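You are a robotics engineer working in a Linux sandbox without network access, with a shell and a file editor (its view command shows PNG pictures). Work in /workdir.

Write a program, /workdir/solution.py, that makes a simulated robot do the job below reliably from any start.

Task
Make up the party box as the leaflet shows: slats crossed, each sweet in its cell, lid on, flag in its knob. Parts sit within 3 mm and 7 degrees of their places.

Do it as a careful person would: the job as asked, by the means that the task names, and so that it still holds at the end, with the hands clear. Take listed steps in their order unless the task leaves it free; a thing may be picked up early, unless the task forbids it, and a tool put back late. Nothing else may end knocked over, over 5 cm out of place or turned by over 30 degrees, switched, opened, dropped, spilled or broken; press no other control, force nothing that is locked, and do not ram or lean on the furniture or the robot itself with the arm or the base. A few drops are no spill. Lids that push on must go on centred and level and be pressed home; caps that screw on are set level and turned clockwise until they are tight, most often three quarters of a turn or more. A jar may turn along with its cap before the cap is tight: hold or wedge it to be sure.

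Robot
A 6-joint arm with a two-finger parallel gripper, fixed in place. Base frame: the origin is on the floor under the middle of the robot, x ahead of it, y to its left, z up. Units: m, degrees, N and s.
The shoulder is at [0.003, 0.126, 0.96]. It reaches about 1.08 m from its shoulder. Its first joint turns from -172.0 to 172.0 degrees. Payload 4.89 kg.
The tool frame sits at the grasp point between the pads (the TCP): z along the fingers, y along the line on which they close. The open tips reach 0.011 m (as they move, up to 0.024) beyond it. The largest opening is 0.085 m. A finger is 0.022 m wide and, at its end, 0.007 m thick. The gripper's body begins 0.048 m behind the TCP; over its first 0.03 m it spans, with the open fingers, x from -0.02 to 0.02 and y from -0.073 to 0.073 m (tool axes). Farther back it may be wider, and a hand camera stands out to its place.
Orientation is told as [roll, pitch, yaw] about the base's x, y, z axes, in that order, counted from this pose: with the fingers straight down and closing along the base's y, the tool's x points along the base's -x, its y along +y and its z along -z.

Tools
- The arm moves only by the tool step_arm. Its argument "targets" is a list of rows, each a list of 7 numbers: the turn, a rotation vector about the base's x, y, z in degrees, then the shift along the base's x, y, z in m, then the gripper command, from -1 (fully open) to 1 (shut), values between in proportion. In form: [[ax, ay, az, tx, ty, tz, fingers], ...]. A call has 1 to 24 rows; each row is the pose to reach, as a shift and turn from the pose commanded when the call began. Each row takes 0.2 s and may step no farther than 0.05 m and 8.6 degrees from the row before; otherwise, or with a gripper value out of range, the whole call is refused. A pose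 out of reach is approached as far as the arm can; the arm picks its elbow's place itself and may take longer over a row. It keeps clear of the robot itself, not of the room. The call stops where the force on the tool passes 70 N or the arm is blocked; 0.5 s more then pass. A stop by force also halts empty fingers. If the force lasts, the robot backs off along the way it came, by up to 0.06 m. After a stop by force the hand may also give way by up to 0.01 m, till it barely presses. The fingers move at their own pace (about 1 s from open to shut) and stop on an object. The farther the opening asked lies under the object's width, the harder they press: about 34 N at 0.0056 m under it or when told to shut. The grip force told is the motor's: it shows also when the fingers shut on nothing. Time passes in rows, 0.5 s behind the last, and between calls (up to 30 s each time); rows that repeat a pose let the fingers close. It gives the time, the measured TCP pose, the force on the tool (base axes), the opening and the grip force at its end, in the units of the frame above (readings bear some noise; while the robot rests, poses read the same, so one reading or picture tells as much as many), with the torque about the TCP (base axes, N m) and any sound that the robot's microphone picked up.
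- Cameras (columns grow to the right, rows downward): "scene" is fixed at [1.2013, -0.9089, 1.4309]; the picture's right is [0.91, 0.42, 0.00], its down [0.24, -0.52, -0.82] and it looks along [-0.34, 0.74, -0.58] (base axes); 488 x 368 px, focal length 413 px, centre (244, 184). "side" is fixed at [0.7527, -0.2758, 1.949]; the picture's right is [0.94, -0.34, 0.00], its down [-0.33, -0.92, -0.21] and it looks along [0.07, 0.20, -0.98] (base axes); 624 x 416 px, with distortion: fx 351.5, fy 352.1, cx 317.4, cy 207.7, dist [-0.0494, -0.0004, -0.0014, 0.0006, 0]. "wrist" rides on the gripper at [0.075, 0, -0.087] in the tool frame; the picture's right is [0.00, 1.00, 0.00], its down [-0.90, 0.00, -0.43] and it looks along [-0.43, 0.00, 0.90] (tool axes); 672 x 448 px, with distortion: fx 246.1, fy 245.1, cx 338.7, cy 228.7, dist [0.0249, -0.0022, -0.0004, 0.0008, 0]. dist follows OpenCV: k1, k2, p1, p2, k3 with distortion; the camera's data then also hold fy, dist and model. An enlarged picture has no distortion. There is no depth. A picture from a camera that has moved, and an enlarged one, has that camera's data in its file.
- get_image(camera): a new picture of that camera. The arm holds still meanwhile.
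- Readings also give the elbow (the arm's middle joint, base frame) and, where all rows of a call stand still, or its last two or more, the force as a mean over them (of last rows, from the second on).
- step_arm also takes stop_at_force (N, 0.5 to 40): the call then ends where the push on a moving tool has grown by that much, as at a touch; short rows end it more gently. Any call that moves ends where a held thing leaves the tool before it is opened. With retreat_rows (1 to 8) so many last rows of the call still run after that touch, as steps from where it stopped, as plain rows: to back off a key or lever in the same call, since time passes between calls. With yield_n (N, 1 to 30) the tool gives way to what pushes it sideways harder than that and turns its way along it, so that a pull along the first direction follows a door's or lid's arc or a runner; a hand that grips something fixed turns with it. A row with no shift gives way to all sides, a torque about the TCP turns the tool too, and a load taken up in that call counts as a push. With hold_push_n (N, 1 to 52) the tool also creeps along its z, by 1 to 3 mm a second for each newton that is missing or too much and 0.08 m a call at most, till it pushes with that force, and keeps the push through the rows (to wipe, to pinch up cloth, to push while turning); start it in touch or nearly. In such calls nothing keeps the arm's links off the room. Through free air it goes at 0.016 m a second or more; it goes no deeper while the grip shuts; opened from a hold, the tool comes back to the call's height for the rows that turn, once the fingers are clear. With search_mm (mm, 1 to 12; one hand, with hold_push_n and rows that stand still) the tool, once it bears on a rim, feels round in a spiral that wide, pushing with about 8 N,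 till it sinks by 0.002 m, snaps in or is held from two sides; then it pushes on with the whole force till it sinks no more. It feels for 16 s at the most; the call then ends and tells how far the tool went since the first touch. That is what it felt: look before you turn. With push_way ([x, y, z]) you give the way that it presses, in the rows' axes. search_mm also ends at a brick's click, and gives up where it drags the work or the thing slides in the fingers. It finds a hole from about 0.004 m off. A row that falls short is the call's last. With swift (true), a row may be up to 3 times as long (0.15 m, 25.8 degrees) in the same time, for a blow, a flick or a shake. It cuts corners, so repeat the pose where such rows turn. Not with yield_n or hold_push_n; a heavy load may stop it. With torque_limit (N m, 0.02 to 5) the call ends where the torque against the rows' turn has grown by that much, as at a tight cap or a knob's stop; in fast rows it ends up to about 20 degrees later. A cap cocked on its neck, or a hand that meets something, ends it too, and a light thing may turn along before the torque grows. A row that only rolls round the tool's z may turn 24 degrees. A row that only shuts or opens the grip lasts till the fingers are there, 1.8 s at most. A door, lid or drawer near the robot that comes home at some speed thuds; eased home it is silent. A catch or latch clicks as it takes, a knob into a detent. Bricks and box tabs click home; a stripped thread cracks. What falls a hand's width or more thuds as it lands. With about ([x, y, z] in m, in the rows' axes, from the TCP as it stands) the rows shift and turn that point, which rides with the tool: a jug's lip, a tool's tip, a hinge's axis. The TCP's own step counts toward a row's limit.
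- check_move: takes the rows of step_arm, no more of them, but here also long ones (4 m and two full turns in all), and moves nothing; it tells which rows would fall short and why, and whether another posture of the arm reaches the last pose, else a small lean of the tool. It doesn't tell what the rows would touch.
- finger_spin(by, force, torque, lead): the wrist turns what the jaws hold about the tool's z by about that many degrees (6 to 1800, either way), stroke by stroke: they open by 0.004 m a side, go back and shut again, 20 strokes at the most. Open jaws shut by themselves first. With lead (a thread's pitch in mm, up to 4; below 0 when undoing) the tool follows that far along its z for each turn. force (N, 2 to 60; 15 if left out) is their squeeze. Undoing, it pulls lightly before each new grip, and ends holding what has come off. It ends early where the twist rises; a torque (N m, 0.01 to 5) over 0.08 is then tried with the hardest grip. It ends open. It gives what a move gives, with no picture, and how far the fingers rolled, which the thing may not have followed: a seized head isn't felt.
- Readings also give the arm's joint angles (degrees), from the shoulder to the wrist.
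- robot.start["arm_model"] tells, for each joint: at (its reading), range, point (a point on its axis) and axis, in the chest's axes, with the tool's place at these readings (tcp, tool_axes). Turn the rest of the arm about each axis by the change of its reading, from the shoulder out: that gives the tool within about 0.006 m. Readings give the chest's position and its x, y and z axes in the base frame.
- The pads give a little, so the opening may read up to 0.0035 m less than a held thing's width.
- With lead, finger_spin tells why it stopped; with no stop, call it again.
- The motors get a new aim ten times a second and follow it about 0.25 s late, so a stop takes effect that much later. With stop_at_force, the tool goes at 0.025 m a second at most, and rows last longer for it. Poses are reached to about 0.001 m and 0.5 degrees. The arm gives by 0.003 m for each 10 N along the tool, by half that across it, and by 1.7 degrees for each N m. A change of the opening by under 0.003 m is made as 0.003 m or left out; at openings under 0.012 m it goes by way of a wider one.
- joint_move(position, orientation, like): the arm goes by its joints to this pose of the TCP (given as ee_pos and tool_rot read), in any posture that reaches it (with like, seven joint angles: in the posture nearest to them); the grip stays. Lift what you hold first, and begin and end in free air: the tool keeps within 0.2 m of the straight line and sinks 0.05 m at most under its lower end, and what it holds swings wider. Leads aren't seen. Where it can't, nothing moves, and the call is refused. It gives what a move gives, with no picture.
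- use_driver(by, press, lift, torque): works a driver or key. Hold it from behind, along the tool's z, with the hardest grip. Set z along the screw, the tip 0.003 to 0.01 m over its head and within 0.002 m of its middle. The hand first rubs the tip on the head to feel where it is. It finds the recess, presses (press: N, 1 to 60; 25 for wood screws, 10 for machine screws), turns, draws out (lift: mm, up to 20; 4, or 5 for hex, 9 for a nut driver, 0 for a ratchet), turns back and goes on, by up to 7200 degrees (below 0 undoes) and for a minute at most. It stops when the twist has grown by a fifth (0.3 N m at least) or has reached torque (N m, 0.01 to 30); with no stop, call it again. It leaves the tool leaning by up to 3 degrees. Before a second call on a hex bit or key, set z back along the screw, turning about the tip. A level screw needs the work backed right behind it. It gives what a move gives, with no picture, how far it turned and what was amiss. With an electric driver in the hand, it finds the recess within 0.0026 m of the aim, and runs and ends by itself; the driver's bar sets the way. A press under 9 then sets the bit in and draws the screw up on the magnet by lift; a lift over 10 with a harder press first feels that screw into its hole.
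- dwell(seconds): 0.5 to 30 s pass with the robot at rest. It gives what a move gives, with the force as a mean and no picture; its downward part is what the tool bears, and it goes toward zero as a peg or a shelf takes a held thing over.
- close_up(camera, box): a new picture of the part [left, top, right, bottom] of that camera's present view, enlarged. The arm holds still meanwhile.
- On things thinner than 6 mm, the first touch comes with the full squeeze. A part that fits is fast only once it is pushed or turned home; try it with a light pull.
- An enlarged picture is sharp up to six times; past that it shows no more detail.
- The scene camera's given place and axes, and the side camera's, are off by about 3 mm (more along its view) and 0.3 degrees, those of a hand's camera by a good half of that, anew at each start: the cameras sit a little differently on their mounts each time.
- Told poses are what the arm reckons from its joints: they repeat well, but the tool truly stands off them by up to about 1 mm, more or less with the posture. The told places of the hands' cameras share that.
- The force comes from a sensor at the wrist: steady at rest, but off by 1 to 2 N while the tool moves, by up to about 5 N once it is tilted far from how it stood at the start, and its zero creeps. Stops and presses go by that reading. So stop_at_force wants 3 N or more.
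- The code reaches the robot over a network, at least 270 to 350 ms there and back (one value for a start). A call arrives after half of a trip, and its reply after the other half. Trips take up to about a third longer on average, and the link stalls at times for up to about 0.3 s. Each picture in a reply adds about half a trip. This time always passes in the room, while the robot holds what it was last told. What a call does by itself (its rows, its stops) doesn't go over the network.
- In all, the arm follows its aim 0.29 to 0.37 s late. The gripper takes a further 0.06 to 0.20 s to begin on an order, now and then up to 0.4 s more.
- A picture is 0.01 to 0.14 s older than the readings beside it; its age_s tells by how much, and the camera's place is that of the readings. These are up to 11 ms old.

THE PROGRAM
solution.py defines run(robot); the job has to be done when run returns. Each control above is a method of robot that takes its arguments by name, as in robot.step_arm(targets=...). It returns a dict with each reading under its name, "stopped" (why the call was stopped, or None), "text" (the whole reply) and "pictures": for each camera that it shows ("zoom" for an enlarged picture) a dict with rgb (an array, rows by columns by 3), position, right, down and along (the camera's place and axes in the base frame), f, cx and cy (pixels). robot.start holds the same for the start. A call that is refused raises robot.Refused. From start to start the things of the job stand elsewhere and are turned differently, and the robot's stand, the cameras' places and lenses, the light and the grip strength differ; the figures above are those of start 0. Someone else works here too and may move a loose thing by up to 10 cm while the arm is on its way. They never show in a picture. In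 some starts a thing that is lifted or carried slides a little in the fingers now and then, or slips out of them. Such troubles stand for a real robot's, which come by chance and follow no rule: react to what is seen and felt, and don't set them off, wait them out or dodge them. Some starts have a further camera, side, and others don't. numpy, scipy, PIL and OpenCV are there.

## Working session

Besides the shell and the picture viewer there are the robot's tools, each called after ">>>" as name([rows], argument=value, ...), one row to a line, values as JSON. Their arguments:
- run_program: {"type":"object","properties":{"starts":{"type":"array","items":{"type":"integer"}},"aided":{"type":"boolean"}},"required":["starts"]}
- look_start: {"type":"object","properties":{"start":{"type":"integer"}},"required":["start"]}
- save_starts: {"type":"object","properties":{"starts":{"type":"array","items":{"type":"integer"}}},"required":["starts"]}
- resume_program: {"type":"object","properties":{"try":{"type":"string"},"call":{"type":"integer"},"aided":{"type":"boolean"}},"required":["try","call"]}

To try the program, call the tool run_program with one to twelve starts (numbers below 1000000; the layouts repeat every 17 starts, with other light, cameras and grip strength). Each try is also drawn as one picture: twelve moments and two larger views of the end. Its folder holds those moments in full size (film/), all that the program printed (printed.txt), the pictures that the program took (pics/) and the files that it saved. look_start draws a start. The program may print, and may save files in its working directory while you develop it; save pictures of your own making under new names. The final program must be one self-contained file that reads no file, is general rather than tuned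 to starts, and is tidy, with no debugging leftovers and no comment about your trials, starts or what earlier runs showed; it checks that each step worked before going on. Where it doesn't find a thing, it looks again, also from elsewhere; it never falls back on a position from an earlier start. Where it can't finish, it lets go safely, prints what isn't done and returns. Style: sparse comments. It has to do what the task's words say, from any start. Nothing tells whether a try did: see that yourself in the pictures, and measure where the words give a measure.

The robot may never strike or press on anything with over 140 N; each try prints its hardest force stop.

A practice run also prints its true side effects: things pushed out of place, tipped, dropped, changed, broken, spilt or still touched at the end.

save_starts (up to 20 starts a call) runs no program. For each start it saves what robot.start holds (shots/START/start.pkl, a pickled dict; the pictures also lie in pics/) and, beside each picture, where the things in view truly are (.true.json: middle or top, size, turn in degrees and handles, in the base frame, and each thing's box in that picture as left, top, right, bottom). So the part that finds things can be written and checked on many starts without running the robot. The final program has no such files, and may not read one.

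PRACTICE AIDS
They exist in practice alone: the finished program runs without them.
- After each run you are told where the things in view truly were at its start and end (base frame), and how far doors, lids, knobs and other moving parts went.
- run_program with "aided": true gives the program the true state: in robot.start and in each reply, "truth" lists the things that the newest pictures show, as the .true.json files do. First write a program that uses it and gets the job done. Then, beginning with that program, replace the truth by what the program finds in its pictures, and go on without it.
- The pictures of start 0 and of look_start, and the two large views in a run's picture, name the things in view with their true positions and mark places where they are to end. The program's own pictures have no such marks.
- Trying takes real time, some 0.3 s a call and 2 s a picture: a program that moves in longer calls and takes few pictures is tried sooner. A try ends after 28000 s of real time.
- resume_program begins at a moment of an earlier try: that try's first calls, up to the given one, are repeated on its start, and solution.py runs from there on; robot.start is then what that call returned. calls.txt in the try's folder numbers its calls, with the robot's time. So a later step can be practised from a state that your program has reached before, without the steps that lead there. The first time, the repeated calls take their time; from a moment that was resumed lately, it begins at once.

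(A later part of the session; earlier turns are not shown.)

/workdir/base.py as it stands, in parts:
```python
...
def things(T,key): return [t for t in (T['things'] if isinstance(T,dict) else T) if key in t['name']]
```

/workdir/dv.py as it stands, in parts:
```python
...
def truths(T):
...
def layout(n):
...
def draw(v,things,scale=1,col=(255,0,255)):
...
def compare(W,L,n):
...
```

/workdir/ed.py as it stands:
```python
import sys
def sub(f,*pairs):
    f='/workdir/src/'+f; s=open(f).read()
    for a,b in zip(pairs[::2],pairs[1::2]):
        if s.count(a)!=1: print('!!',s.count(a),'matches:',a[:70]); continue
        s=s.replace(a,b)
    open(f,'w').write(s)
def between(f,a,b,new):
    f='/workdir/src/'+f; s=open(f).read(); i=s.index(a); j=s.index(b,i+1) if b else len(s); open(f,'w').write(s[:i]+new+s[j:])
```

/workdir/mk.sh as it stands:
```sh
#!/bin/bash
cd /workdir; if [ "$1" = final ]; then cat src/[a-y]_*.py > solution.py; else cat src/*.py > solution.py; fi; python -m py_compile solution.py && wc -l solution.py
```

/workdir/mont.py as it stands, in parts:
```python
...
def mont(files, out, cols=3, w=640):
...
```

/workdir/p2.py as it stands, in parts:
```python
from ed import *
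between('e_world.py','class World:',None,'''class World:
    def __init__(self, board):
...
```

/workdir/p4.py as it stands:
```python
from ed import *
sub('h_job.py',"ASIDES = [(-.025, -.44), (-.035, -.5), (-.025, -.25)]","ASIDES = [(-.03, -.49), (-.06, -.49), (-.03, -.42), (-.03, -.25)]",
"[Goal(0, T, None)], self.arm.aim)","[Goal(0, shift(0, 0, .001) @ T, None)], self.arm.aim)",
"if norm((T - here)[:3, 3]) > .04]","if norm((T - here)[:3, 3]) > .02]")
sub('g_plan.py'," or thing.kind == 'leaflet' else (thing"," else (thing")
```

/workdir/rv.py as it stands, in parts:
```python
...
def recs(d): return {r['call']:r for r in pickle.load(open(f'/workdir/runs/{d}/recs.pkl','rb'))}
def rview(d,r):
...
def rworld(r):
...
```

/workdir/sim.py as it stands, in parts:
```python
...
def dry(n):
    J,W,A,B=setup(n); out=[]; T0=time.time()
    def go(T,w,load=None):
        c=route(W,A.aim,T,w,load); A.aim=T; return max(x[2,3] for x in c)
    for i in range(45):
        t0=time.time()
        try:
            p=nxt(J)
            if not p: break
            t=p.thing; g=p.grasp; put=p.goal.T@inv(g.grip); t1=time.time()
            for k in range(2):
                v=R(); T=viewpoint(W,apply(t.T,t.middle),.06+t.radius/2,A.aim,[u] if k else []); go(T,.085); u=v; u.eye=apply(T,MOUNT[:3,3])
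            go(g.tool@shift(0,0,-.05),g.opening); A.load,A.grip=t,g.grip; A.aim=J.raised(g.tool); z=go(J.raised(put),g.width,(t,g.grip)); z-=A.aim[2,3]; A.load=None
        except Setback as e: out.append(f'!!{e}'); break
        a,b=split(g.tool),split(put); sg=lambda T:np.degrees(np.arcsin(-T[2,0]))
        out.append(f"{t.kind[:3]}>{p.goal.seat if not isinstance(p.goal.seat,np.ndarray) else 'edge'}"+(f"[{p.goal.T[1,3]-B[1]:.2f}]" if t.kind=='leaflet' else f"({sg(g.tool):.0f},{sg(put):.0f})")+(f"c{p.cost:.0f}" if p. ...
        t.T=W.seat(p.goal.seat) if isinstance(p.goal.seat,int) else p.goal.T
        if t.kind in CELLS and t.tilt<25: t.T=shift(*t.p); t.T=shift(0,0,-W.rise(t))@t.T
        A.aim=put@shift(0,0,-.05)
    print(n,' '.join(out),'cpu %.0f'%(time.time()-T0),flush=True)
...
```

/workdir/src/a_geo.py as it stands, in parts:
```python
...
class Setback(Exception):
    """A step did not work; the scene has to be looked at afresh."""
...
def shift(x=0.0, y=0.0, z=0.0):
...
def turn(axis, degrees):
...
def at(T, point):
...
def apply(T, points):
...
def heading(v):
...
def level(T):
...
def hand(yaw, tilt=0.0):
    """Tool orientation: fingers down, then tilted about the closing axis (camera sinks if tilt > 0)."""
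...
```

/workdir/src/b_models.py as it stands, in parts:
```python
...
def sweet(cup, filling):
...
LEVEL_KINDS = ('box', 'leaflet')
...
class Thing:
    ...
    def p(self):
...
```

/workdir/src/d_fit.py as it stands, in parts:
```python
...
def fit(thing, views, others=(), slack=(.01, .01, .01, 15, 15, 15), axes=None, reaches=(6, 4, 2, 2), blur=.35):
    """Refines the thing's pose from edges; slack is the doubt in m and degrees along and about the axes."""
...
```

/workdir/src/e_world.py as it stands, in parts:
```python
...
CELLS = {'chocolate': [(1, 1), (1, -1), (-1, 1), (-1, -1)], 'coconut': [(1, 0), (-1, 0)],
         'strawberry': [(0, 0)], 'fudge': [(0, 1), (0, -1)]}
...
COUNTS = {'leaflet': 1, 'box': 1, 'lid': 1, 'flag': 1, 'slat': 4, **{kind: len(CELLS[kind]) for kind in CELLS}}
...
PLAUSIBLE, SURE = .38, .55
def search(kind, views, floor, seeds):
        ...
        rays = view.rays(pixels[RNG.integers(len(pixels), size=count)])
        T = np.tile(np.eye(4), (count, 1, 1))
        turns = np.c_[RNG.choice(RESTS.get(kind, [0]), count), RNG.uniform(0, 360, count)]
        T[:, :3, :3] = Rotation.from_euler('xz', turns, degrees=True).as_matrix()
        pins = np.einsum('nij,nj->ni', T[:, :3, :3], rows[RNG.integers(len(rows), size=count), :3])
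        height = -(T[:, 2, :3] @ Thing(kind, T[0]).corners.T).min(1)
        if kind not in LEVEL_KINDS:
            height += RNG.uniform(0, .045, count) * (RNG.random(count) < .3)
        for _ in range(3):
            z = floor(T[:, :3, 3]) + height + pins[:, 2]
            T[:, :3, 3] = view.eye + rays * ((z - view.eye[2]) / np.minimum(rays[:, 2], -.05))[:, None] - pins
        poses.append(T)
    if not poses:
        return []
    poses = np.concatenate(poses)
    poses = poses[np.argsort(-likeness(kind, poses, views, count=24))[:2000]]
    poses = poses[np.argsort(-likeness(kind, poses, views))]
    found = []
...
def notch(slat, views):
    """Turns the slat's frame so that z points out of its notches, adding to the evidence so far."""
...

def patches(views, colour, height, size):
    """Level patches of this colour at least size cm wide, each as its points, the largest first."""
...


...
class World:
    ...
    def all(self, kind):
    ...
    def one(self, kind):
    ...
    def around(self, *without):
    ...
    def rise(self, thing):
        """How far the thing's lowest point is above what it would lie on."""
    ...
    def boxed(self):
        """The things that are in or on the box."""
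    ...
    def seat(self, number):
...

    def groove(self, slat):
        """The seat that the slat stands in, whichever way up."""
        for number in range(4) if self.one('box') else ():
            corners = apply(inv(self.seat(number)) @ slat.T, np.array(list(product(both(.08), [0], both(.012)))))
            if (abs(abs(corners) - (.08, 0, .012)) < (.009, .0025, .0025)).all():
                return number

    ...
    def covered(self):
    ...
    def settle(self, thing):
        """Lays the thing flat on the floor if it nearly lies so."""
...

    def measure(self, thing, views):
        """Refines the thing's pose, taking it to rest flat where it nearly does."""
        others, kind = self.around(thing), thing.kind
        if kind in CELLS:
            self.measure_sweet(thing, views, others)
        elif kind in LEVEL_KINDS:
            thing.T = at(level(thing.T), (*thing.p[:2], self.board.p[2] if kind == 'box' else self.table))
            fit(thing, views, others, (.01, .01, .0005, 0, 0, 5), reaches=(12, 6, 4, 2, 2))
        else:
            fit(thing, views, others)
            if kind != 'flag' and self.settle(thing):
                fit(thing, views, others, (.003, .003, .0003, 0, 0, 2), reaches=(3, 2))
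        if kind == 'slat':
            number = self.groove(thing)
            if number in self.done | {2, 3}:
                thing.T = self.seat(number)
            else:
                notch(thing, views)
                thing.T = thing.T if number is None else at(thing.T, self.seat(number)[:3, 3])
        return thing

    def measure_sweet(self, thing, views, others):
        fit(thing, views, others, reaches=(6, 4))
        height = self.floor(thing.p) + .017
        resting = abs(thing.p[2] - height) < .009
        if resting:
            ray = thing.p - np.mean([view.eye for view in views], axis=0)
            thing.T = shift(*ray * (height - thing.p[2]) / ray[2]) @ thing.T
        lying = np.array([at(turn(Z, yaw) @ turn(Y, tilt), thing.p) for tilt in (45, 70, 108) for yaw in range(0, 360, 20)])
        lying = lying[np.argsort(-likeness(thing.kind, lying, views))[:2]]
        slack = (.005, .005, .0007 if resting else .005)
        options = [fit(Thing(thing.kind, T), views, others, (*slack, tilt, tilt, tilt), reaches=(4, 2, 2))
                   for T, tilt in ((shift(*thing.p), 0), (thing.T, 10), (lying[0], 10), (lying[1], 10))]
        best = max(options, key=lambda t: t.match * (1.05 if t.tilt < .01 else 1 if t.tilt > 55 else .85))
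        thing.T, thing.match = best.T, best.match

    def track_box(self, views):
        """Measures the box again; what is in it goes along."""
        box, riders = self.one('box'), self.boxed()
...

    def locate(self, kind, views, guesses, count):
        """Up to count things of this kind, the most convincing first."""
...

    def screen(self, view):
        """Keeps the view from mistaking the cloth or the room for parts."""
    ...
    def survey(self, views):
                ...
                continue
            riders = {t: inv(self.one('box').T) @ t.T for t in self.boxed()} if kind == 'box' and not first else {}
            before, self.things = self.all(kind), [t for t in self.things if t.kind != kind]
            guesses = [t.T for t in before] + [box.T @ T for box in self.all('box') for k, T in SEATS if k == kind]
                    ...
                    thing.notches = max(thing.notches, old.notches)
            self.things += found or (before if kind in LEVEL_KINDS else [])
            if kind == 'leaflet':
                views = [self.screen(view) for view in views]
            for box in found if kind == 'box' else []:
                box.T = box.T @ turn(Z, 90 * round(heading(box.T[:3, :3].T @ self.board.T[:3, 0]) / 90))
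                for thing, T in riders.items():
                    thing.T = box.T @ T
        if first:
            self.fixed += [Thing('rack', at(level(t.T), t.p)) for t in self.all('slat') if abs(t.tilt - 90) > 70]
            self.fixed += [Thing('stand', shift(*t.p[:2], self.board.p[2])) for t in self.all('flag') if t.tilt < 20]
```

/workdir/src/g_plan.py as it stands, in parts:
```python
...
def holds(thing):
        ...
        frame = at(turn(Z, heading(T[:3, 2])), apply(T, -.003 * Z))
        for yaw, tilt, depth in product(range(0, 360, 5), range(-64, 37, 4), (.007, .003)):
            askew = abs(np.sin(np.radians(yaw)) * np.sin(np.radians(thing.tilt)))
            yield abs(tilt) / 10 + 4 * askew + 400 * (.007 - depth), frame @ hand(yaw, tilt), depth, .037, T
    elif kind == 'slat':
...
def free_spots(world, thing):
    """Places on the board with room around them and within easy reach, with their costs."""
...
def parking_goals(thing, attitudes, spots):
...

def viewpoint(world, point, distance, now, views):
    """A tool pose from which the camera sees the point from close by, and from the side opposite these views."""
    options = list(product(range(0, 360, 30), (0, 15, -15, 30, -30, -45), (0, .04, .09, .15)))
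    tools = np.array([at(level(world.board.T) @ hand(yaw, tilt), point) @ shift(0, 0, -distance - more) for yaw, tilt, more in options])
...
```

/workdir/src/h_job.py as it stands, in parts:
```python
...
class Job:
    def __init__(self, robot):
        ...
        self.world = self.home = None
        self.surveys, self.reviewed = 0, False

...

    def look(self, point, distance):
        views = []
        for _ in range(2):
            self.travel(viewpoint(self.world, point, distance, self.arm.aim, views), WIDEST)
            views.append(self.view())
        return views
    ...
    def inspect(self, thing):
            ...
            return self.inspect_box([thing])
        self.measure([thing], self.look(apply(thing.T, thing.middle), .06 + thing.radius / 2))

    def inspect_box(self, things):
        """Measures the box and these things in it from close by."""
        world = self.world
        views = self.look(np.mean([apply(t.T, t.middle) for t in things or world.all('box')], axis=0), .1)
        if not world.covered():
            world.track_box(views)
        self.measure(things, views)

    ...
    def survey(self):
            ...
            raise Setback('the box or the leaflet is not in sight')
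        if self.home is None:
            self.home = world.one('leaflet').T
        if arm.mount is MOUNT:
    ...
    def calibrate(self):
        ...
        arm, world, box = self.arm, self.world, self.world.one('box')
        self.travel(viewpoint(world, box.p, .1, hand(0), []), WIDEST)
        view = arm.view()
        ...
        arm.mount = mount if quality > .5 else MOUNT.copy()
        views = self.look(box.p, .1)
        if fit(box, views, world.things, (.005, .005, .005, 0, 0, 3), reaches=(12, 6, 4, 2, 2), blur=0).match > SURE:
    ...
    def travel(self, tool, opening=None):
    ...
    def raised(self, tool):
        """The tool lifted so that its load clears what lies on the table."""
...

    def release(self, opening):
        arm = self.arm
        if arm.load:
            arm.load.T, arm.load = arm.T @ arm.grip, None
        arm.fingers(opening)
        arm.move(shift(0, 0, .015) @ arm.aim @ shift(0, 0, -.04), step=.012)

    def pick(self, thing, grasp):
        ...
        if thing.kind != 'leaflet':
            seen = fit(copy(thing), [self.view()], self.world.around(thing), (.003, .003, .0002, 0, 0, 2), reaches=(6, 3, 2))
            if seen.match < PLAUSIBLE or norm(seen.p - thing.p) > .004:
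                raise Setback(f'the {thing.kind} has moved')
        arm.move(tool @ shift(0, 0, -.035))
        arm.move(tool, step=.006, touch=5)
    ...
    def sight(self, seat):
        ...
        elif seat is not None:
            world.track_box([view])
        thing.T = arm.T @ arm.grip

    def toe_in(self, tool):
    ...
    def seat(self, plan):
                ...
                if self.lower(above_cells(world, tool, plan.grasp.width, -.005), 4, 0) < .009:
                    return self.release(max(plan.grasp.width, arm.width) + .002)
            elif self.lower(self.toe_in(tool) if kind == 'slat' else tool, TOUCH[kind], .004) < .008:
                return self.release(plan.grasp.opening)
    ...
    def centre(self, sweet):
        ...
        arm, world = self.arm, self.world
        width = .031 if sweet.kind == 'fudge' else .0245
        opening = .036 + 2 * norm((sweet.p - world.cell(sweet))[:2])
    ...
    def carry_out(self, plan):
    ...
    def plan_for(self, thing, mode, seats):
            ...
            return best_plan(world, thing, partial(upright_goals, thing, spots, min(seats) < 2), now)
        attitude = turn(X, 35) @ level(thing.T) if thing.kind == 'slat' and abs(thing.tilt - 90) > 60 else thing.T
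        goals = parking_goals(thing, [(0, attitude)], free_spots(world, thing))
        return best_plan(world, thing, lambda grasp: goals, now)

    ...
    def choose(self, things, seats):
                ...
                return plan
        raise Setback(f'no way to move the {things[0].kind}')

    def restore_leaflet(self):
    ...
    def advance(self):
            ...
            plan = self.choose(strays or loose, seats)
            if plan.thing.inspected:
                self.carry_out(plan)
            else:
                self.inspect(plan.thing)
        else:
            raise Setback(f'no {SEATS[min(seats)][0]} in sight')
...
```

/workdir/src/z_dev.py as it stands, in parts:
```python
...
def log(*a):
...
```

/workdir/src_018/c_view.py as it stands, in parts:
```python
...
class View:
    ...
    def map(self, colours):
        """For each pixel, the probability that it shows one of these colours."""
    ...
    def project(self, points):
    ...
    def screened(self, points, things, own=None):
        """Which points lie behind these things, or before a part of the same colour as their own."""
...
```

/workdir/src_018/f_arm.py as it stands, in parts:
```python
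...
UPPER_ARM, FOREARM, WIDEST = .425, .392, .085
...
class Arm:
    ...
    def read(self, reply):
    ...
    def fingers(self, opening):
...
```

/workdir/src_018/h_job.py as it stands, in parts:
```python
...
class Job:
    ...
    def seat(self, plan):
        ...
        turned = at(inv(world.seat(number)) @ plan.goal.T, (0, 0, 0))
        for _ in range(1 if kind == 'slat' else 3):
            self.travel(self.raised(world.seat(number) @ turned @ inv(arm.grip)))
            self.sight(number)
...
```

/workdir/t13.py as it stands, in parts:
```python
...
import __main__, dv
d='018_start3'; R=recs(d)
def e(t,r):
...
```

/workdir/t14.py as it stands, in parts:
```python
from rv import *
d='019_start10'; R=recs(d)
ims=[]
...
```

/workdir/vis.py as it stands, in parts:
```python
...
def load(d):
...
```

>>> run_program(starts=[3], aided=true)

```text
start 3: the program ran to its end; ended at 1026 s after 589 calls; force stops 0; side effects: none; picture: runs/020_start3/film.png
truly, at the start (base frame, m): divider slat middle [0.76, 0.165, 0.764], turned 180.0 degrees; divider slat middle [0.76, 0.205, 0.764], turned 180.0 degrees; divider slat middle [0.76, 0.245, 0.764], turned 180.0 degrees; divider slat middle [0.76, 0.285, 0.764], turned 180.0 degrees; chocolate sweet middle [0.76, -0.262, 0.769], turned -98.0 degrees; chocolate sweet middle [0.749, 0.349, 0.757], turned 173.0 degrees; chocolate sweet middle [0.68, 0.025, 0.769], turned 90.0 degrees; chocolate sweet middle [0.891, 0.018, 0.769], turned -48.0 degrees; coconut sweet middle [0.97, 0.053, 0.757], turned 156.0 degrees; coconut sweet middle [0.75, 0.025, 0.769], turned 90.0 degrees; peanut fudge middle [0.82, 0.025, 0.768], turned 90.0 degrees; peanut fudge middle [0.647, 0.107, 0.768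], turned 126.0 degrees; strawberry sweet middle [0.75, 0.095, 0.769], turned 90.0 degrees; window lid middle [0.834, -0.464, 0.785], turned 64.0 degrees; little flag middle [0.71, -0.293, 0.794], turned 90.0 degrees; sweets leaflet middle [0.51, -0.13, 0.873], turned 90.0 degrees
truly, at the end (base frame, m): divider slat middle [0.76, 0.165, 0.764], turned 180.0 degrees; divider slat middle [0.76, 0.205, 0.764], turned 180.0 degrees; divider slat middle [0.76, 0.245, 0.764], turned 180.0 degrees; divider slat middle [0.76, 0.285, 0.764], turned 180.0 degrees; chocolate sweet middle [0.76, -0.262, 0.769], turned -98.0 degrees; chocolate sweet middle [0.749, 0.349, 0.757], turned 173.0 degrees; chocolate sweet middle [0.68, 0.025, 0.769], turned 90.0 degrees; chocolate sweet middle [0.89, 0.023, 0.769], turned -57.0 degrees; coconut sweet middle [0.97, 0.053, 0.757], turned 156.0 degrees; coconut sweet middle [0.75, 0.025, 0.769], turned 90.0 degrees; peanut fudge middle [0.82, 0.028, 0.768], turned 65.0 degrees; peanut fudge middle [0.647, 0.107, 0.768], turned 126.0 degrees; strawberry sweet middle [0.75, 0.092, 0.769], turned 79.0 degrees; window lid middle [0.834, -0.464, 0.785], turned 64.0 degrees; little flag middle [0.71, -0.294, 0.794], turned 90.0 degrees; sweets board middle [0.785, -0.13, 0.754], turned 90.0 degrees
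```

```bash
cd /workdir; cat runs/020_start3/log.txt
```

```text
[21] nudge chocolate 0.0273 0.0245 [ 0. -2.] w24.4 f0 [0. 3.] w24.4 f0 [ 1. -3.] w24.8 f1
[39] nudge chocolate 0.0273 0.019 [ 0. -1.] w19.2 f1 [0. 1.] w19.6 f1 [ 1. -1.] w19.6 f1
[57] nudge chocolate 0.025 0.022 [0. 0.] w21.1 f6 [1. 0.] w23.2 f2 [0. 0.] w23.2 f3
[99] drop chocolate 0.007 0.014 0.039 [ 0. -1.] [0. 0.] [ 2. -2.] [-1.  1.] [ 0. -1.] [0. 1.] 0.036
[141] drop chocolate 0.007 0.014 0.0405 [0. 0.] [0. 0.] [0. 1.] [1. 1.] [-1.  1.] [ 1. -1.] 0.036
[183] drop chocolate 0.007 0.02 0.05 [1. 1.] [ 0. -1.] [0. 1.] [-1.  3.] [0. 1.] [0. 1.] 0.036
[194] STOP stopped in row 8: the held thing left the tool; the commande
[225] drop chocolate 0.003 0.01 0.039 [-1.  3.] [-1.  5.] [-1.  3.] [0. 4.] [0. 1.] [-1.  3.] 0.036
[267] drop chocolate 0.003 0.016 0.05 [1. 2.] [0. 5.] [0. 4.] [0. 5.] [-2.  6.] [-1.  5.] 0.036
[287] nudge fudge 0.0273 0.0245 [0. 0.] w31.2 f21 [0. 0.] w31.2 f21 [0. 0.] w30.7 f21
[305] nudge fudge 0.0273 0.019 [0. 0.] w30.7 f36 [0. 0.] w30.7 f36 [0. 0.] w30.4 f35
[323] nudge fudge 0.025 0.022 [0. 0.] w31.2 f34 [ 0. -0.] w31.6 f30 [0. 0.] w31.2 f35
[344] drop fudge 0.007 0.014 0.039 [0. 1.] [1. 0.] [ 1. -1.] 0.0352
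[365] drop fudge 0.007 0.014 0.0405 [1. 0.] [-1.  2.] [-1.  2.] 0.0348
[386] drop fudge 0.007 0.02 0.05 [0. 2.] [ 2. -2.] [ 1. -2.] 0.0352
[407] drop fudge 0.003 0.01 0.039 [0. 1.] [0. 2.] [0. 2.] 0.0355
[428] drop fudge 0.003 0.016 0.05 [0. 5.] [-1. -3.] [0. 3.] 0.0355
[448] nudge strawberry 0.0273 0.0245 [ 0. -1.] w24.0 f1 [0. 1.] w24.4 f0 [ 1. -3.] w24.4 f0
[466] nudge strawberry 0.0273 0.019 [ 0. -1.] w19.6 f1 [0. 0.] w19.9 f0 [ 0. -1.] w18.7 f1
[484] nudge strawberry 0.025 0.022 [1. 0.] w22.3 f0 [0. 0.] w22.3 f1 [0. 0.] w22.8 f0
[505] drop strawberry 0.007 0.014 0.039 [0. 1.] [1. 1.] [0. 1.] 0.034
[526] drop strawberry 0.007 0.014 0.0405 [0. 1.] [0. 1.] [-1.  1.] 0.0336
[547] drop strawberry 0.007 0.02 0.05 [0. 0.] [-1.  0.] [1. 1.] 0.0336
[568] drop strawberry 0.003 0.01 0.039 [-1. -5.] [ 0. -3.] [ 0. -3.] 0.0336
[589] drop strawberry 0.003 0.016 0.05 [ 0. -3.] [ 1. -4.] [ 0. -3.] 0.0336
```

```bash
cd /workdir && cat > t15.py <<'EOF'
from rv import *
ims=[]
for d,cs in (('019_start3',(81,83,132,134)),('019_start0',(46,48))):
    R=recs(d); 
    for c in cs:
        c=min(R,key=lambda k:abs(k-c)); nx=min(k for k in R if k>c+1)
        v=rview(d,R[c]); W=rworld(R[nx]); v=W.screen(v); im=draw(v,W.all('slat')); im[v.open==0]//=2; cv2.putText(im,str(c),(5,20),0,.6,(255,255,255),2); ims.append(im)
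mont(ims,'m1.png',3,600)
R=recs('019_start0'); print([k for k in R if 84<k<112]); r=R[min(k for k in R if k>100)]
for k,T,n in r['things']:
    if k=='slat': print(T[:3,3],T[:3,2],T[:3,0],n)
EOF
python t15.py
```

```text
[86, 88, 90, 92, 94, 96, 99, 102, 104, 106, 108, 111]
[0.7593 0.2845 0.7637] [ 0.  0. -1.] [-1.    -0.002 -0.   ] 4.575309216976166
[ 0.7966 -0.1303  0.7704] [0. 0. 1.] [0.0057 1.     0.    ] 0.0
[0.7591 0.2437 0.764 ] [ 0. -0. -1.] [ 1.     -0.0029  0.    ] 5.020181059837341
[0.7135 0.204  0.7637] [ 0.  0. -1.] [-1.     -0.0015 -0.    ] 0.8496991258331283
```

View /workdir/m1.png

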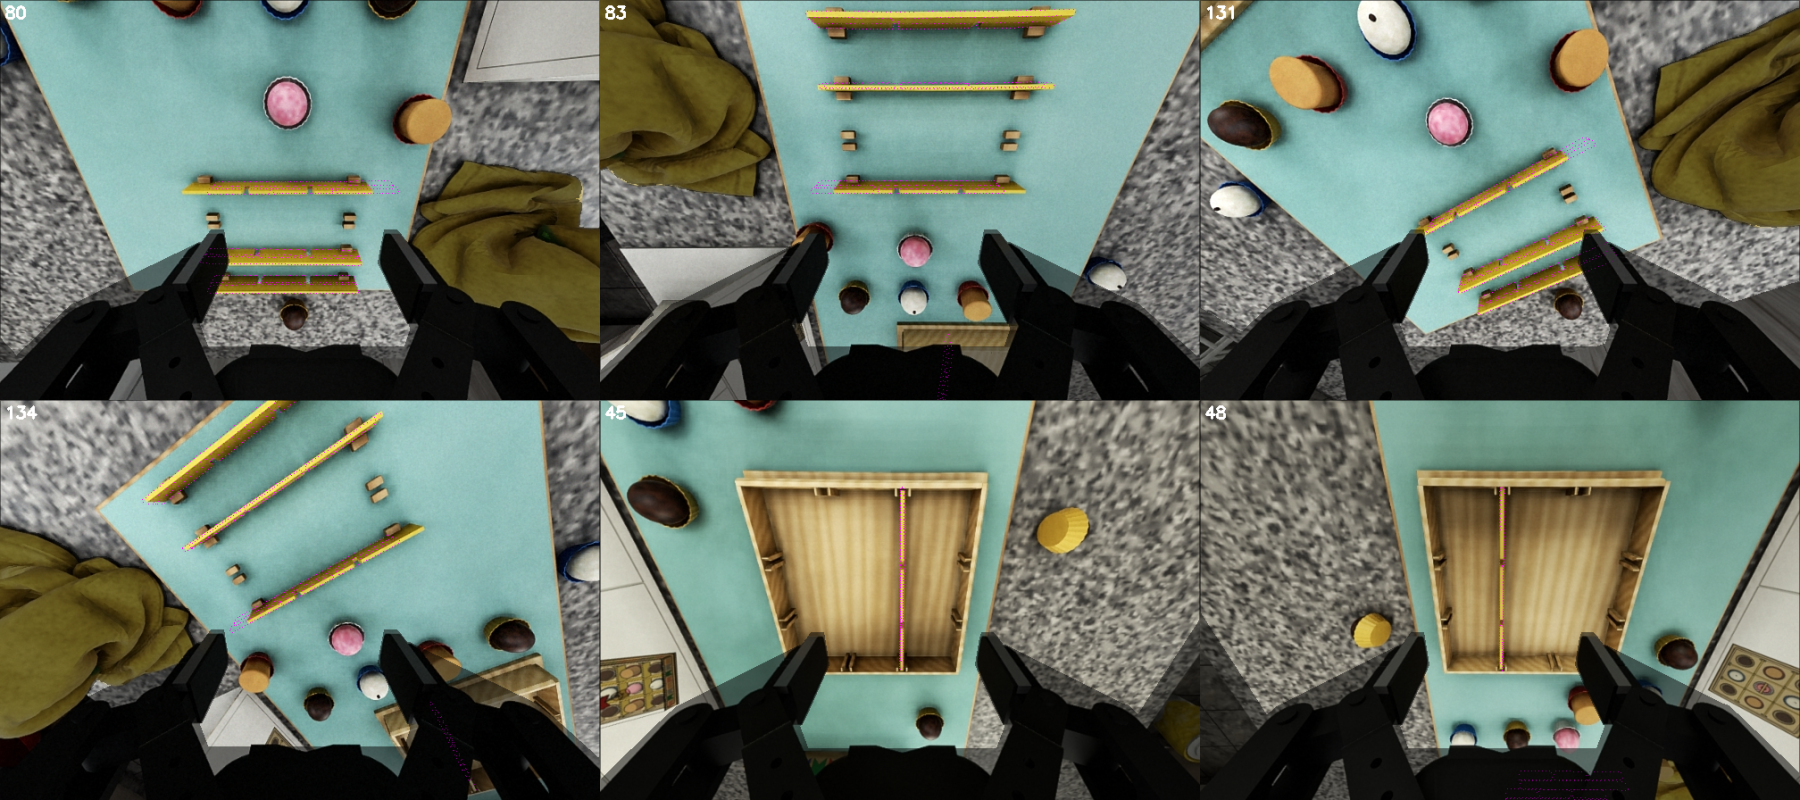

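```bash
cd /workdir && python - <<'EOF'
from ed import *
sub('e_world.py','''def patches(views''','''def slide(slat, views, others):
    """Shifts the slat along its length to where the pictures show the most of it."""
    along = np.arange(-145, 146) / 1000
    points = apply(slat.T, np.array(list(product(along, [0], (-.009, -.003, .003, .009)))))
    shown = np.full(len(points), np.inf)
    for view in views:
        cell = view.cell(view.project(points))
        seen = (view.open[cell] > 0) & ~view.screened(points, [t for t in others if t.kind not in ('slat', 'rack')])
        shown[seen] = np.minimum(shown, view.map(('yellow',))[cell])[seen]
    score = np.where(shown < np.inf, np.minimum(shown, .4) - .15, 0).reshape(len(along), -1).sum(1)
    slat.T = slat.T @ shift(along[83:-83][np.argmax(np.convolve(score, np.ones(167), 'valid') - abs(along[83:-83]) * 100)])


def patches(views''',
'''    def groove(self, slat):
        """The seat that the slat stands in, whichever way up."""
''','''    def groove(self, slat):
        """The seat that the slat seems to stand in, whichever way up."""
''','< (.009, .0025, .0025)).all():','< (.012, .003, .009)).all():')
between('e_world.py','    def measure(self, thing, views):','    def measure_sweet','''    def measure(self, thing, views):
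        """Refines the thing's pose, taking it to rest flat where it nearly does."""
        others, kind = self.around(thing), thing.kind
        if kind in CELLS:
            self.measure_sweet(thing, views, others)
        elif kind == 'slat':
            self.measure_slat(thing, views, others)
        elif kind in LEVEL_KINDS:
            thing.T = at(level(thing.T), (*thing.p[:2], self.board.p[2] if kind == 'box' else self.table))
            fit(thing, views, others, (.01, .01, .0005, 0, 0, 5), reaches=(12, 6, 4, 2, 2), blur=.1)
        else:
            fit(thing, views, others)
            if kind == 'lid' and self.settle(thing):
                fit(thing, views, others, (.003, .003, .0003, 0, 0, 2), reaches=(3, 2))
        return thing

    def measure_slat(self, slat, views, others):
        number = self.groove(slat)
        if number not in self.done or self.seated_match(number, views, others) < SURE:
            fit(slat, views, others, reaches=(6, 4))
            slide(slat, views, others)
            fit(slat, views, others, reaches=(4, 2, 2))
            number = self.groove(slat)
            if number is None or self.seated_match(number, views, others) < .9 * slat.match:
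                if self.settle(slat):
                    fit(slat, views, others, (.003, .003, .0003, 0, 0, 2), reaches=(3, 2))
                return notch(slat, views)
        slat.match = self.seated_match(number, views, others)
        if number in self.done | {2, 3}:
            slat.T = self.seat(number)
        else:
            slat.T = self.seat(number) @ turn(X, 180 * (slat.tilt > 90))
            notch(slat, views)

    def seated_match(self, number, views, others):
        return fit(Thing('slat', self.seat(number)), views, others, (.0005, .0005, .0005, 0, 0, .3), reaches=(2,)).match

''')
EOF
cat > t16.py <<'EOF'
from rv import *
import re
def tr(t,r):
    L=[o for o in truths(r['truth']) if o.kind==t.kind]; return min(L,key=lambda o:norm(o.p-t.p)) if L else t
for d in ('018_start3','019_start3','019_start0','019_start12','019_start10'):
    R=recs(d); ks=sorted(R); print(d)
    for l in open(f'runs/{d}/log.txt'):
        m=re.match(r'\[(\d+)\]  (box|insp) .*slat',l)
        if not m or int(m[1]) not in R or (d[:3]=='018' and int(m[1])>300): continue
        c=int(m[1]); r=R[c]; W=rworld(r); W.done=set(); vs=[W.screen(rview(d,R[k])) for k in (ks[ks.index(c)-1],c)]
        if m[2]=='insp':
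            t=min(W.all('slat'),key=lambda t:norm(t.p-r['T'][:3,3]-.1*r['T'][:3,2])); out=[]
            if t in W.boxed(): continue
            T=t.T
            for s in (-.03,0,.03): t.T=T@shift(s); W.measure(t,vs); out.append(f'{((t.p-tr(t,r).p)*1000).round(1)}')
            print(' ',c,'insp',*out); continue
        W.track_box(vs); out=[]
        for t in W.boxed():
            if t.kind!='slat': continue
            o=tr(t,r); oth=W.around(t); n=min(range(4),key=lambda k:norm(W.seat(k)[:3,3]-t.p))
            fit(t,vs,oth,reaches=(6,4)); slide(t,vs,oth); fit(t,vs,oth,reaches=(4,2,2)); s=W.seated_match(n,vs,oth)
            out.append(f"{'S' if o.p[2]<.7715 else 'up%.0f'%((o.p[2]-.77)*1000)}:{'g' if W.groove(t) is not None else '-'} {t.match:.2f}/{s:.2f}")
        print(' ',c,*out,sep=' | ',end=';')
    print()
EOF
OMP_NUM_THREADS=1 python t16.py
```

```text
018_start3
  28 insp [-0.2 -0.3  1. ] [-0.1 -0.3  1. ] [-0.2 -0.3  1. ]
  | 45 | S:g 0.85/0.84;  49 insp [ 0.1 -0.2  0.7] [ 0.1 -0.2  0.7] [ 0.1 -0.2  0.7]
  | 66 | S:g 0.84/0.85 | S:g 0.83/0.83;  70 insp [0.3 0.1 1.2] [0.2 0.1 1.2] [0.3 0.1 1.2]
  | 87 | S:g 0.84/0.84 | S:g 0.81/0.85 | S:g 0.84/0.83;  91 insp [-0.2 -0.1  0.6] [-0.3 -0.1  0.6] [-0.3 -0.1  0.6]
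  | 108 | S:g 0.82/0.82 | S:g 0.85/0.86 | S:g 0.84/0.84 | S:g 0.85/0.86;  | 179 | S:g 0.84/0.82 | S:g 0.82/0.80 | S:g 0.79/0.80 | S:g 0.83/0.84;  | 205 | S:g 0.83/0.83 | S:g 0.85/0.85 | S:g 0.77/0.73 | S:g 0.85/0.81;  | 242 | up15:- 0.89/0.52 | up14:- 0.90/0.28 | up13:- 0.77/0.69 | S:g 0.78/0.78;  | 279 | up11:- 0.88/0.38 | up15:- 0.89/0.44 | up13:- 0.85/0.36 | up9:- 0.76/0.76;  | 295 | up11:- 0.85/0.47 | up15:- 0.85/0.42 | up13:- 0.87/0.34 | up9:- 0.85/0.62;
019_start3
  31 insp [0.1 0.1 0.5] [0.1 0.1 0.5] [0.1 0.1 0.5]
  60 insp [0.1 0.1 0.9] [0.1 0.1 0.9] [0.1 0.1 0.9]
  | 78 | S:g 0.79/0.79;  83 insp [-0.3 -0.2  1.2] [-0.3 -0.2  1.2] [-0.3 -0.2  1.2]
  | 129 | S:g 0.85/0.82;  134 insp [-0.7  0.6  0.9] [-0.7  0.6  0.8] [-0.7  0.6  0.8]
  | 179 | S:- 0.66/0.80;  | 203 | S:g 0.81/0.80;  208 insp [-0.4  0.4  1. ] [-0.5  0.4  1. ] [-0.4  0.4  1. ]

019_start0
  30 insp [-0.4 -0.3 -0. ] [-0.4 -0.3 -0. ] [-0.4 -0.3 -0. ]
  | 48 | S:- 0.78/0.79;  | 66 | S:- 0.80/0.78;  | 83 | S:g 0.81/0.81;  | 99 | S:g 0.80/0.81;  | 116 | S:g 0.81/0.81;  | 133 | S:g 0.81/0.80;
019_start12
  32 insp [-0.  -0.2  0.8] [-0.  -0.2  0.8] [-0.  -0.2  0.8]
  | 50 | S:- 0.74/0.78;  | 68 | S:g 0.79/0.81;  73 insp [0.1 0.2 0.5] [0.1 0.2 0.5] [0.1 0.2 0.5]
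  | 91 | S:g 0.84/0.83 | S:g 0.81/0.82;  | 138 | S:g 0.73/0.76 | up13:- 0.79/0.30;  | 156 | S:- 0.73/0.83 | S:g 0.79/0.79;  | 174 | S:- 0.73/0.81 | S:g 0.80/0.79;  | 191 | S:- 0.73/0.76 | S:g 0.80/0.79;  | 221 | S:- 0.73/0.82 | up13:- 0.78/0.74;  | 239 | S:- 0.73/0.83 | S:g 0.79/0.82;  | 257 | S:g 0.78/0.82 | S:g 0.78/0.81;  | 273 | S:- 0.69/0.74 | S:g 0.82/0.78;  | 291 | S:- 0.42/0.80 | S:g 0.80/0.81;  | 309 | S:- 0.77/0.80 | S:- 0.77/0.80;  | 355 | S:- 0.73/0.76 | up13:- 0.83/0.60;  | 373 | S:- 0.69/0.82 | S:g 0.81/0.78;
019_start10
  31 insp [-0.2  0.   0.7] [-0.1  0.   0.7] [-0.2  0.   0.7]
  | 50 | S:g 0.80/0.80;  | 67 | S:- 0.73/0.80;  | 84 | S:- 0.50/0.80 | S:g 0.71/0.69;  | 102 | S:- 0.79/0.82;  | 118 | S:g 0.80/0.80;  123 insp [ 0.1 -0.4  0.6] [ 0.1 -0.4  0.6] [ 0.1 -0.4  0.6]
  | 141 | S:g 0.87/0.85 | S:g 0.81/0.79;  146 insp [ 0.4 -0.1  1.1] [ 0.4 -0.1  1.1] [ 0.4 -0.1  1.1]
  | 164 | S:g 0.87/0.86 | S:g 0.78/0.78 | S:g 0.86/0.87;  169 insp [ 0.6 -0.3  0.9] [ 0.4 -0.3  0.9] [ 0.6 -0.3  0.9]
  | 187 | S:g 0.84/0.87 | S:g 0.85/0.85 | S:g 0.83/0.86 | S:g 0.77/0.78;  | 514 | S:- 0.75/0.73 | S:g 0.84/0.84 | S:- 0.61/0.73 | S:g 0.75/0.78;
```

```bash
cd /workdir && python - <<'EOF'
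from ed import *
sub('e_world.py','''            number = self.groove(slat)
            if number is None or self.seated_match(number, views, others) < .9 * slat.match:
''','''            number = number if self.groove(slat) is None else self.groove(slat)
            if number is None or self.seated_match(number, views, others) < .92 * slat.match:
''',
'''            slat.T = self.seat(number) @ turn(X, 180 * (slat.tilt > 90))
''','''            slat.T = self.seat(number) @ turn(X, 180 * (slat.tilt > 90))
''')
between('e_world.py','    def track_box(self, views):','    def locate','''    def move_box(self, T):
        """Notes that the box, with what is in it, stands at T or a quarter turn from that."""
        box = self.one('box')
        T = T @ turn(Z, 90 * round(heading(T[:3, :3].T @ box.T[:3, 0]) / 90))
        for thing in self.boxed():
            if thing.kind not in ('lid', 'flag'):
                thing.T = T @ inv(box.T) @ thing.T
        box.T = T

    def track_box(self, views):
        """Measures the box again; a lid that is down around it tells where it is."""
        box, lid = self.one('box'), self.one('lid')
        if not self.covered():
            seen = self.measure(copy(box), views, self.around(box))
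            if seen.match < PLAUSIBLE:
                raise Setback('the box is not where it was')
            self.move_box(seen.T)
        elif self.measure(lid, views).tilt < 1 and abs(self.rise(lid)) < .002 and norm(lid.p - box.p) < .02:
            self.move_box(at(level(lid.T), (*lid.p[:2], box.p[2])))

''')
sub('e_world.py','''    def measure(self, thing, views):
        """Refines the thing's pose, taking it to rest flat where it nearly does."""
        others, kind = self.around(thing), thing.kind
''','''    def measure(self, thing, views, others=None):
        """Refines the thing's pose, taking it to rest flat where it nearly does."""
        others, kind = others or self.around(thing), thing.kind
''',
'''            riders = {t: inv(self.one('box').T) @ t.T for t in self.boxed()} if kind == 'box' and not first else {}
''','',
'''            self.things += found or (before if kind in LEVEL_KINDS else [])
''','''            self.things += before or found if kind == 'box' else found or (before if kind == 'leaflet' else [])
''',
'''            for box in found if kind == 'box' else []:
                box.T = box.T @ turn(Z, 90 * round(heading(box.T[:3, :3].T @ self.board.T[:3, 0]) / 90))
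                for thing, T in riders.items():
                    thing.T = box.T @ T
''','''            if kind == 'box' and found:
                T = found[0].T
                found[0].T = at(self.board.T, T[:3, 3])
                self.move_box(T)
''')
sub('g_plan.py','''def viewpoint(world, point, distance, now, views):
    """A tool pose from which the camera sees the point from close by, and from the side opposite these views."""
''','''def viewpoint(world, things, now, views):
    """A tool pose from which the camera sees the things from close by, and from the side opposite these views."""
    point = np.mean([apply(thing.T, thing.middle) for thing in things], axis=0)
    distance = .1 if len(things) > 1 else min(.06 + things[0].radius / 2, .2 if things[0].kind == 'leaflet' else .11)
''',
'''    for view in views:
        other''','''    for slat in [thing for thing in things if thing.kind == 'slat']:
        costs += 20 * np.maximum(.33 - abs(sight @ slat.T[:3, 1]), 0)
    for view in views:
        other''',
"range(-64, 37, 4), (.007, .003)):","range(-64, 37, 4), (.007, .005)):","400 * (.007 - depth)","1500 * (.007 - depth)")
sub('h_job.py','''    def look(self, point, distance):
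        views = []
        for _ in range(2):
            self.travel(viewpoint(self.world, point, distance, self.arm.aim, views), WIDEST)
''','''    def confirm(self, thing, view):
        seen = fit(copy(thing), [view], self.world.around(thing), (.003, .003, .0002, 0, 0, 2), reaches=(6, 3, 2))
        if seen.match < PLAUSIBLE or norm(seen.p - thing.p) > .004:
            raise Setback(f'the {thing.kind} has moved')

    def look(self, things):
        views = []
        for _ in range(2):
            self.travel(viewpoint(self.world, things, self.arm.aim, views), WIDEST)
''',
"self.look(apply(thing.T, thing.middle), .06 + thing.radius / 2)","self.look([thing])",
'''        world = self.world
        views = self.look(np.mean([apply(t.T, t.middle) for t in things or world.all('box')], axis=0), .1)
        if not world.covered():
            world.track_box(views)
''','''        views = self.look(things + self.world.all('box'))
        self.world.track_box(views)
''',
"viewpoint(world, box.p, .1, hand(0), [])","viewpoint(world, [box], hand(0), [])",
"self.look(box.p, .1)","self.look([box])",
'''            seen = fit(copy(thing), [self.view()], self.world.around(thing), (.003, .003, .0002, 0, 0, 2), reaches=(6, 3, 2))
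            if seen.match < PLAUSIBLE or norm(seen.p - thing.p) > .004:
                raise Setback(f'the {thing.kind} has moved')
''','''            self.confirm(thing, self.view())
''',
'''            world.track_box([view])
        thing.T = arm.T @ arm.grip
''','''            self.confirm(world.one('box'), view)
''',
"        for _ in range(3):\n            self.travel(self.raised(world.seat","        for _ in range(1 if kind == 'slat' else 3):\n            self.travel(self.raised(world.seat",
'''                    return self.release(max(plan.grasp.width, arm.width) + .002)
''','''                    return self.release(max(plan.grasp.width, arm.width) + .003, pat=.026)
''',"TOUCH[kind], .004) < .008","TOUCH[kind], .004) < .006",
'''    def release(self, opening):
        arm = self.arm
        if arm.load:
            arm.load.T, arm.load = arm.T @ arm.grip, None
        arm.fingers(opening)
''','''    def release(self, opening, pat=None):
        """Lets go and draws back; a pat between the fingertips first sets the thing straight."""
        arm = self.arm
        if arm.load:
            arm.load.T, arm.load = arm.T @ arm.grip, None
        for width in (opening, pat, opening) if pat else (opening,):
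            arm.fingers(width)
''',
".031 if sweet.kind == 'fudge' else .0245",".028 if sweet.kind == 'fudge' else .017",
'''        attitude = turn(X, 35) @ level(thing.T) if thing.kind == 'slat' and abs(thing.tilt - 90) > 60 else thing.T
        goals = parking_goals(thing, [(0, attitude)], free_spots(world, thing))
''','''        standing = thing.kind == 'slat' and abs(thing.tilt - 90) > 60
        if standing and not thing.inspected:
            return None
        goals = parking_goals(thing, [(0, thing.T @ turn(X, 35 * standing))], free_spots(world, thing))
''',
'''        raise Setback(f'no way to move the {things[0].kind}')
''','',
'''            if plan.thing.inspected:
                self.carry_out(plan)
            else:
                self.inspect(plan.thing)
''','''            thing = plan.thing if plan else min(strays or loose, key=lambda t: t.inspected)
            if not thing.inspected:
                self.inspect(thing)
            elif plan:
                self.carry_out(plan)
            else:
                raise Setback(f'no way to move the {thing.kind}')
''')
s=open('sim.py').read().replace("viewpoint(W,apply(t.T,t.middle),.06+t.radius/2,A.aim,","viewpoint(W,[t],A.aim,"); open('sim.py','w').write(s)
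EOF
./mk.sh && export OMP_NUM_THREADS=1 && (python sim.py 3 0 13 > s1.txt 2>&1 & python sim.py 1 2 9 > s2.txt 2>&1; wait; cat s1.txt s2.txt); cat > t17.py <<'EOF'
from rv import *
d='019_start0'; R=recs(d); ks=sorted(R)
vs=[rview(d,R[c]) for c in ks[:5]]; W=World(Thing('board',R[ks[0]]['board'])); W.survey(vs); compare(W,layout(0),0)
r=R[86]; W=rworld(r); W.done=r['done']; W.survey([rview(d,R[c]) for c in (86,88,90,92,94)]); compare(W,layout(0),0)
EOF
python t17.py
```

```text
1641 solution.py
3 sla>1(0,0) sla>0(0,0) sla>2(0,0) sla>3(0,0) cho>7(0,0) cho>6(0,0) cho>4(0,0) cho>5(0,0) coc>8(4,4) coc>9(0,0) fud>11(0,0) fud>12(0,0) str>10(0,0) lid>13(0,0)^0.04 fla>14(0,0) cpu 21
0 sla>1(0,0) sla>0(0,0) sla>2(0,0) sla>3(0,0) cho>7(0,0) cho>6(0,0) cho>4(0,0) cho>None(32,-64)c11 cho>5(0,0) coc>8(0,0) coc>9(0,0) fud>11(0,0) fud>12(4,4) str>10(0,0) lid>13(0,0)^0.05 fla>14(0,0) cpu 22
13 sla>1(0,0) sla>0(0,0) sla>3(0,0) sla>2(0,0) cho>6(0,0) cho>7(0,0) lea>None[-0.49] cho>4(20,20) cho>None(-40,-40)c10 cho>None(36,-64)c11 5+0s cho>5(8,8) coc>8(4,4) coc>9(0,0) fud>11(0,0) fud>12(0,0) str>10(0,0) lid>13(-8,-8)^0.08 fla>14(0,0) lea>None[0.00] cpu 29
1 sla>0(0,0) sla>1(0,0) sla>2(0,0) sla>3(0,0) cho>4(0,0) cho>5(0,0) cho>6(0,0) cho>None(8,8)c4 13+0s cho>None(36,-64)c10 cho>7(0,0) coc>8(-8,-8) coc>9(0,0) fud>11(0,0) fud>12(0,0) str>10(0,0) lid>13(0,0)^0.03 fla>14(0,0) cpu 37
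2 sla>1(0,0) sla>0(0,0) sla>3(0,0) sla>2(0,0) cho>4(12,12) cho>6(0,0) cho>7(4,4) lea>None[-0.49] 18+0s cho>None(28,28)c5 18+0s cho>None(28,-64)c10 cho>5(4,4) coc>8(0,0) coc>9(0,0) fud>11(0,0) fud>12(0,0) str>10(0,0) lid>13(16,16)^0.04 fla>14(0,0) lea>None[0.00] cpu 59
9 sla>1(0,0) sla>0(0,0) sla>2(0,0) sla>3(0,0) cho>4(4,4) cho>5(0,0) cho>7(0,0) cho>6(24,24)c6 coc>8(0,0) coc>None(24,24)c8 12+0s coc>None(28,-64)c10 coc>9(0,0) fud>11(0,0) fud>12(0,0) str>10(0,0) lid>13(0,0)^0.06 fla>14(0,0) cpu 36
leafl [0. 0. 0.] tilt 0/0 m 0.42 | box [ 0. -0.  1.] tilt 0/0 m 0.86 | lid [0. 2. 3.] tilt 1/0 m 0.66 | flag [3. 1. 1.] tilt 1/3 m 0.66 | slat [ 2.  0. -2.] tilt 176/180 m 0.80 | slat [ 3. -3. -1.] tilt 169/180 m 0.75 | slat [ 1. -2.  1.] tilt 0/0 m 0.74 | slat [-0. -1. -6.] tilt 178/0 m 0.73 | choco [ 0. -2.  1.] tilt 0/0 m 0.72 | choco [ 1. -1.  1.] tilt 0/0 m 0.68 | choco [-1.  2.  1.] tilt 0/0 m 0.66 | choco [-2. -0.  2.] tilt 118/108 m 0.59 | cocon [-1. -2.  1.] tilt 0/0 m 0.77 | straw [ 0. -2.  1.] tilt 0/0 m 0.75 | fudge [ 1. -2.  2.] tilt 0/0 m 0.73 | fudge [ 1. -2.  2.] tilt 0/0 m 0.69 | 
leafl [0. 0. 0.] tilt 0/0 m 0.54 | box [0. 0. 1.] tilt 0/0 m 0.00 | lid [1. 0. 1.] tilt 0/0 m 0.65 | flag [2. 8. 1.] tilt 7/3 m 0.63 | slat [-1. -0. -0.] tilt 180/180 m 0.86 | slat [-1. -1. -0.] tilt 180/180 m 0.81 | slat [-1. -1. -0.] tilt 0/0 m 0.79 | slat [  37. -295.    6.] tilt 0/0 m 0.76 | choco [ 1. -0.  0.] tilt 0/0 m 0.73 | choco [ 1. -1.  0.] tilt 0/0 m 0.71 | choco [0. 1. 0.] tilt 0/0 m 0.70 | choco [ 1. -2.  1.] tilt 108/108 m 0.56 | cocon [-0. -1.  0.] tilt 0/0 m 0.73 | cocon [ 0. -0.  0.] tilt 0/0 m 0.68 | straw [ 1. -1.  1.] tilt 0/0 m 0.79 | fudge [ 1. -1.  1.] tilt 0/0 m 0.72 | fudge [ 0. -0.  1.] tilt 0/0 m 0.64 | 
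```

```bash
cd /workdir && python - <<'EOF'
from ed import *
sub('e_world.py',"Thing('rack', at(level(t.T), t.p))","Thing('rack', at(level(t.T), (*t.p[:2], self.board.p[2] + .012)))")
sub('h_job.py',"""        if self.home is None:
""","""        complete, self.complete = self.complete, len(world.things) == sum(COUNTS.values())
        if complete and not self.complete:
            raise Setback('not everything is in sight')
        if self.home is None:
""","self.surveys, self.reviewed = 0, False","self.surveys, self.complete, self.reviewed = 0, True, False")
EOF
cat > lg.sh <<'EOF'
#!/bin/bash
# compact log: lg.sh RUN [pattern to drop]
grep -v "^  \|^Trace\|^$\|^During\|run_path" /workdir/runs/$1/log.txt | grep -v "${2:-pick \(slat\|cho\|coc\|fud\|str\)\|sight \(cho\|coc\|fud\|str\)\|insp \(cho\|coc\|fud\|str\).* t0/0}" | sed 's/ t0\/0//g; s/box box/box/; s/ off\([0-9]*\):0.0,0.0,0.0 TRUE[^ ]* [^ ]*/ S\1/g; s/ tilt -*0,-*0//; s/ w0.0[0-9]* c/ c/' | cut -c1-${3:-190}
EOF
chmod +x lg.sh; ./mk.sh; python -c "import runpy; runpy.run_path('solution.py')"
```

```text
1644 solution.py
```

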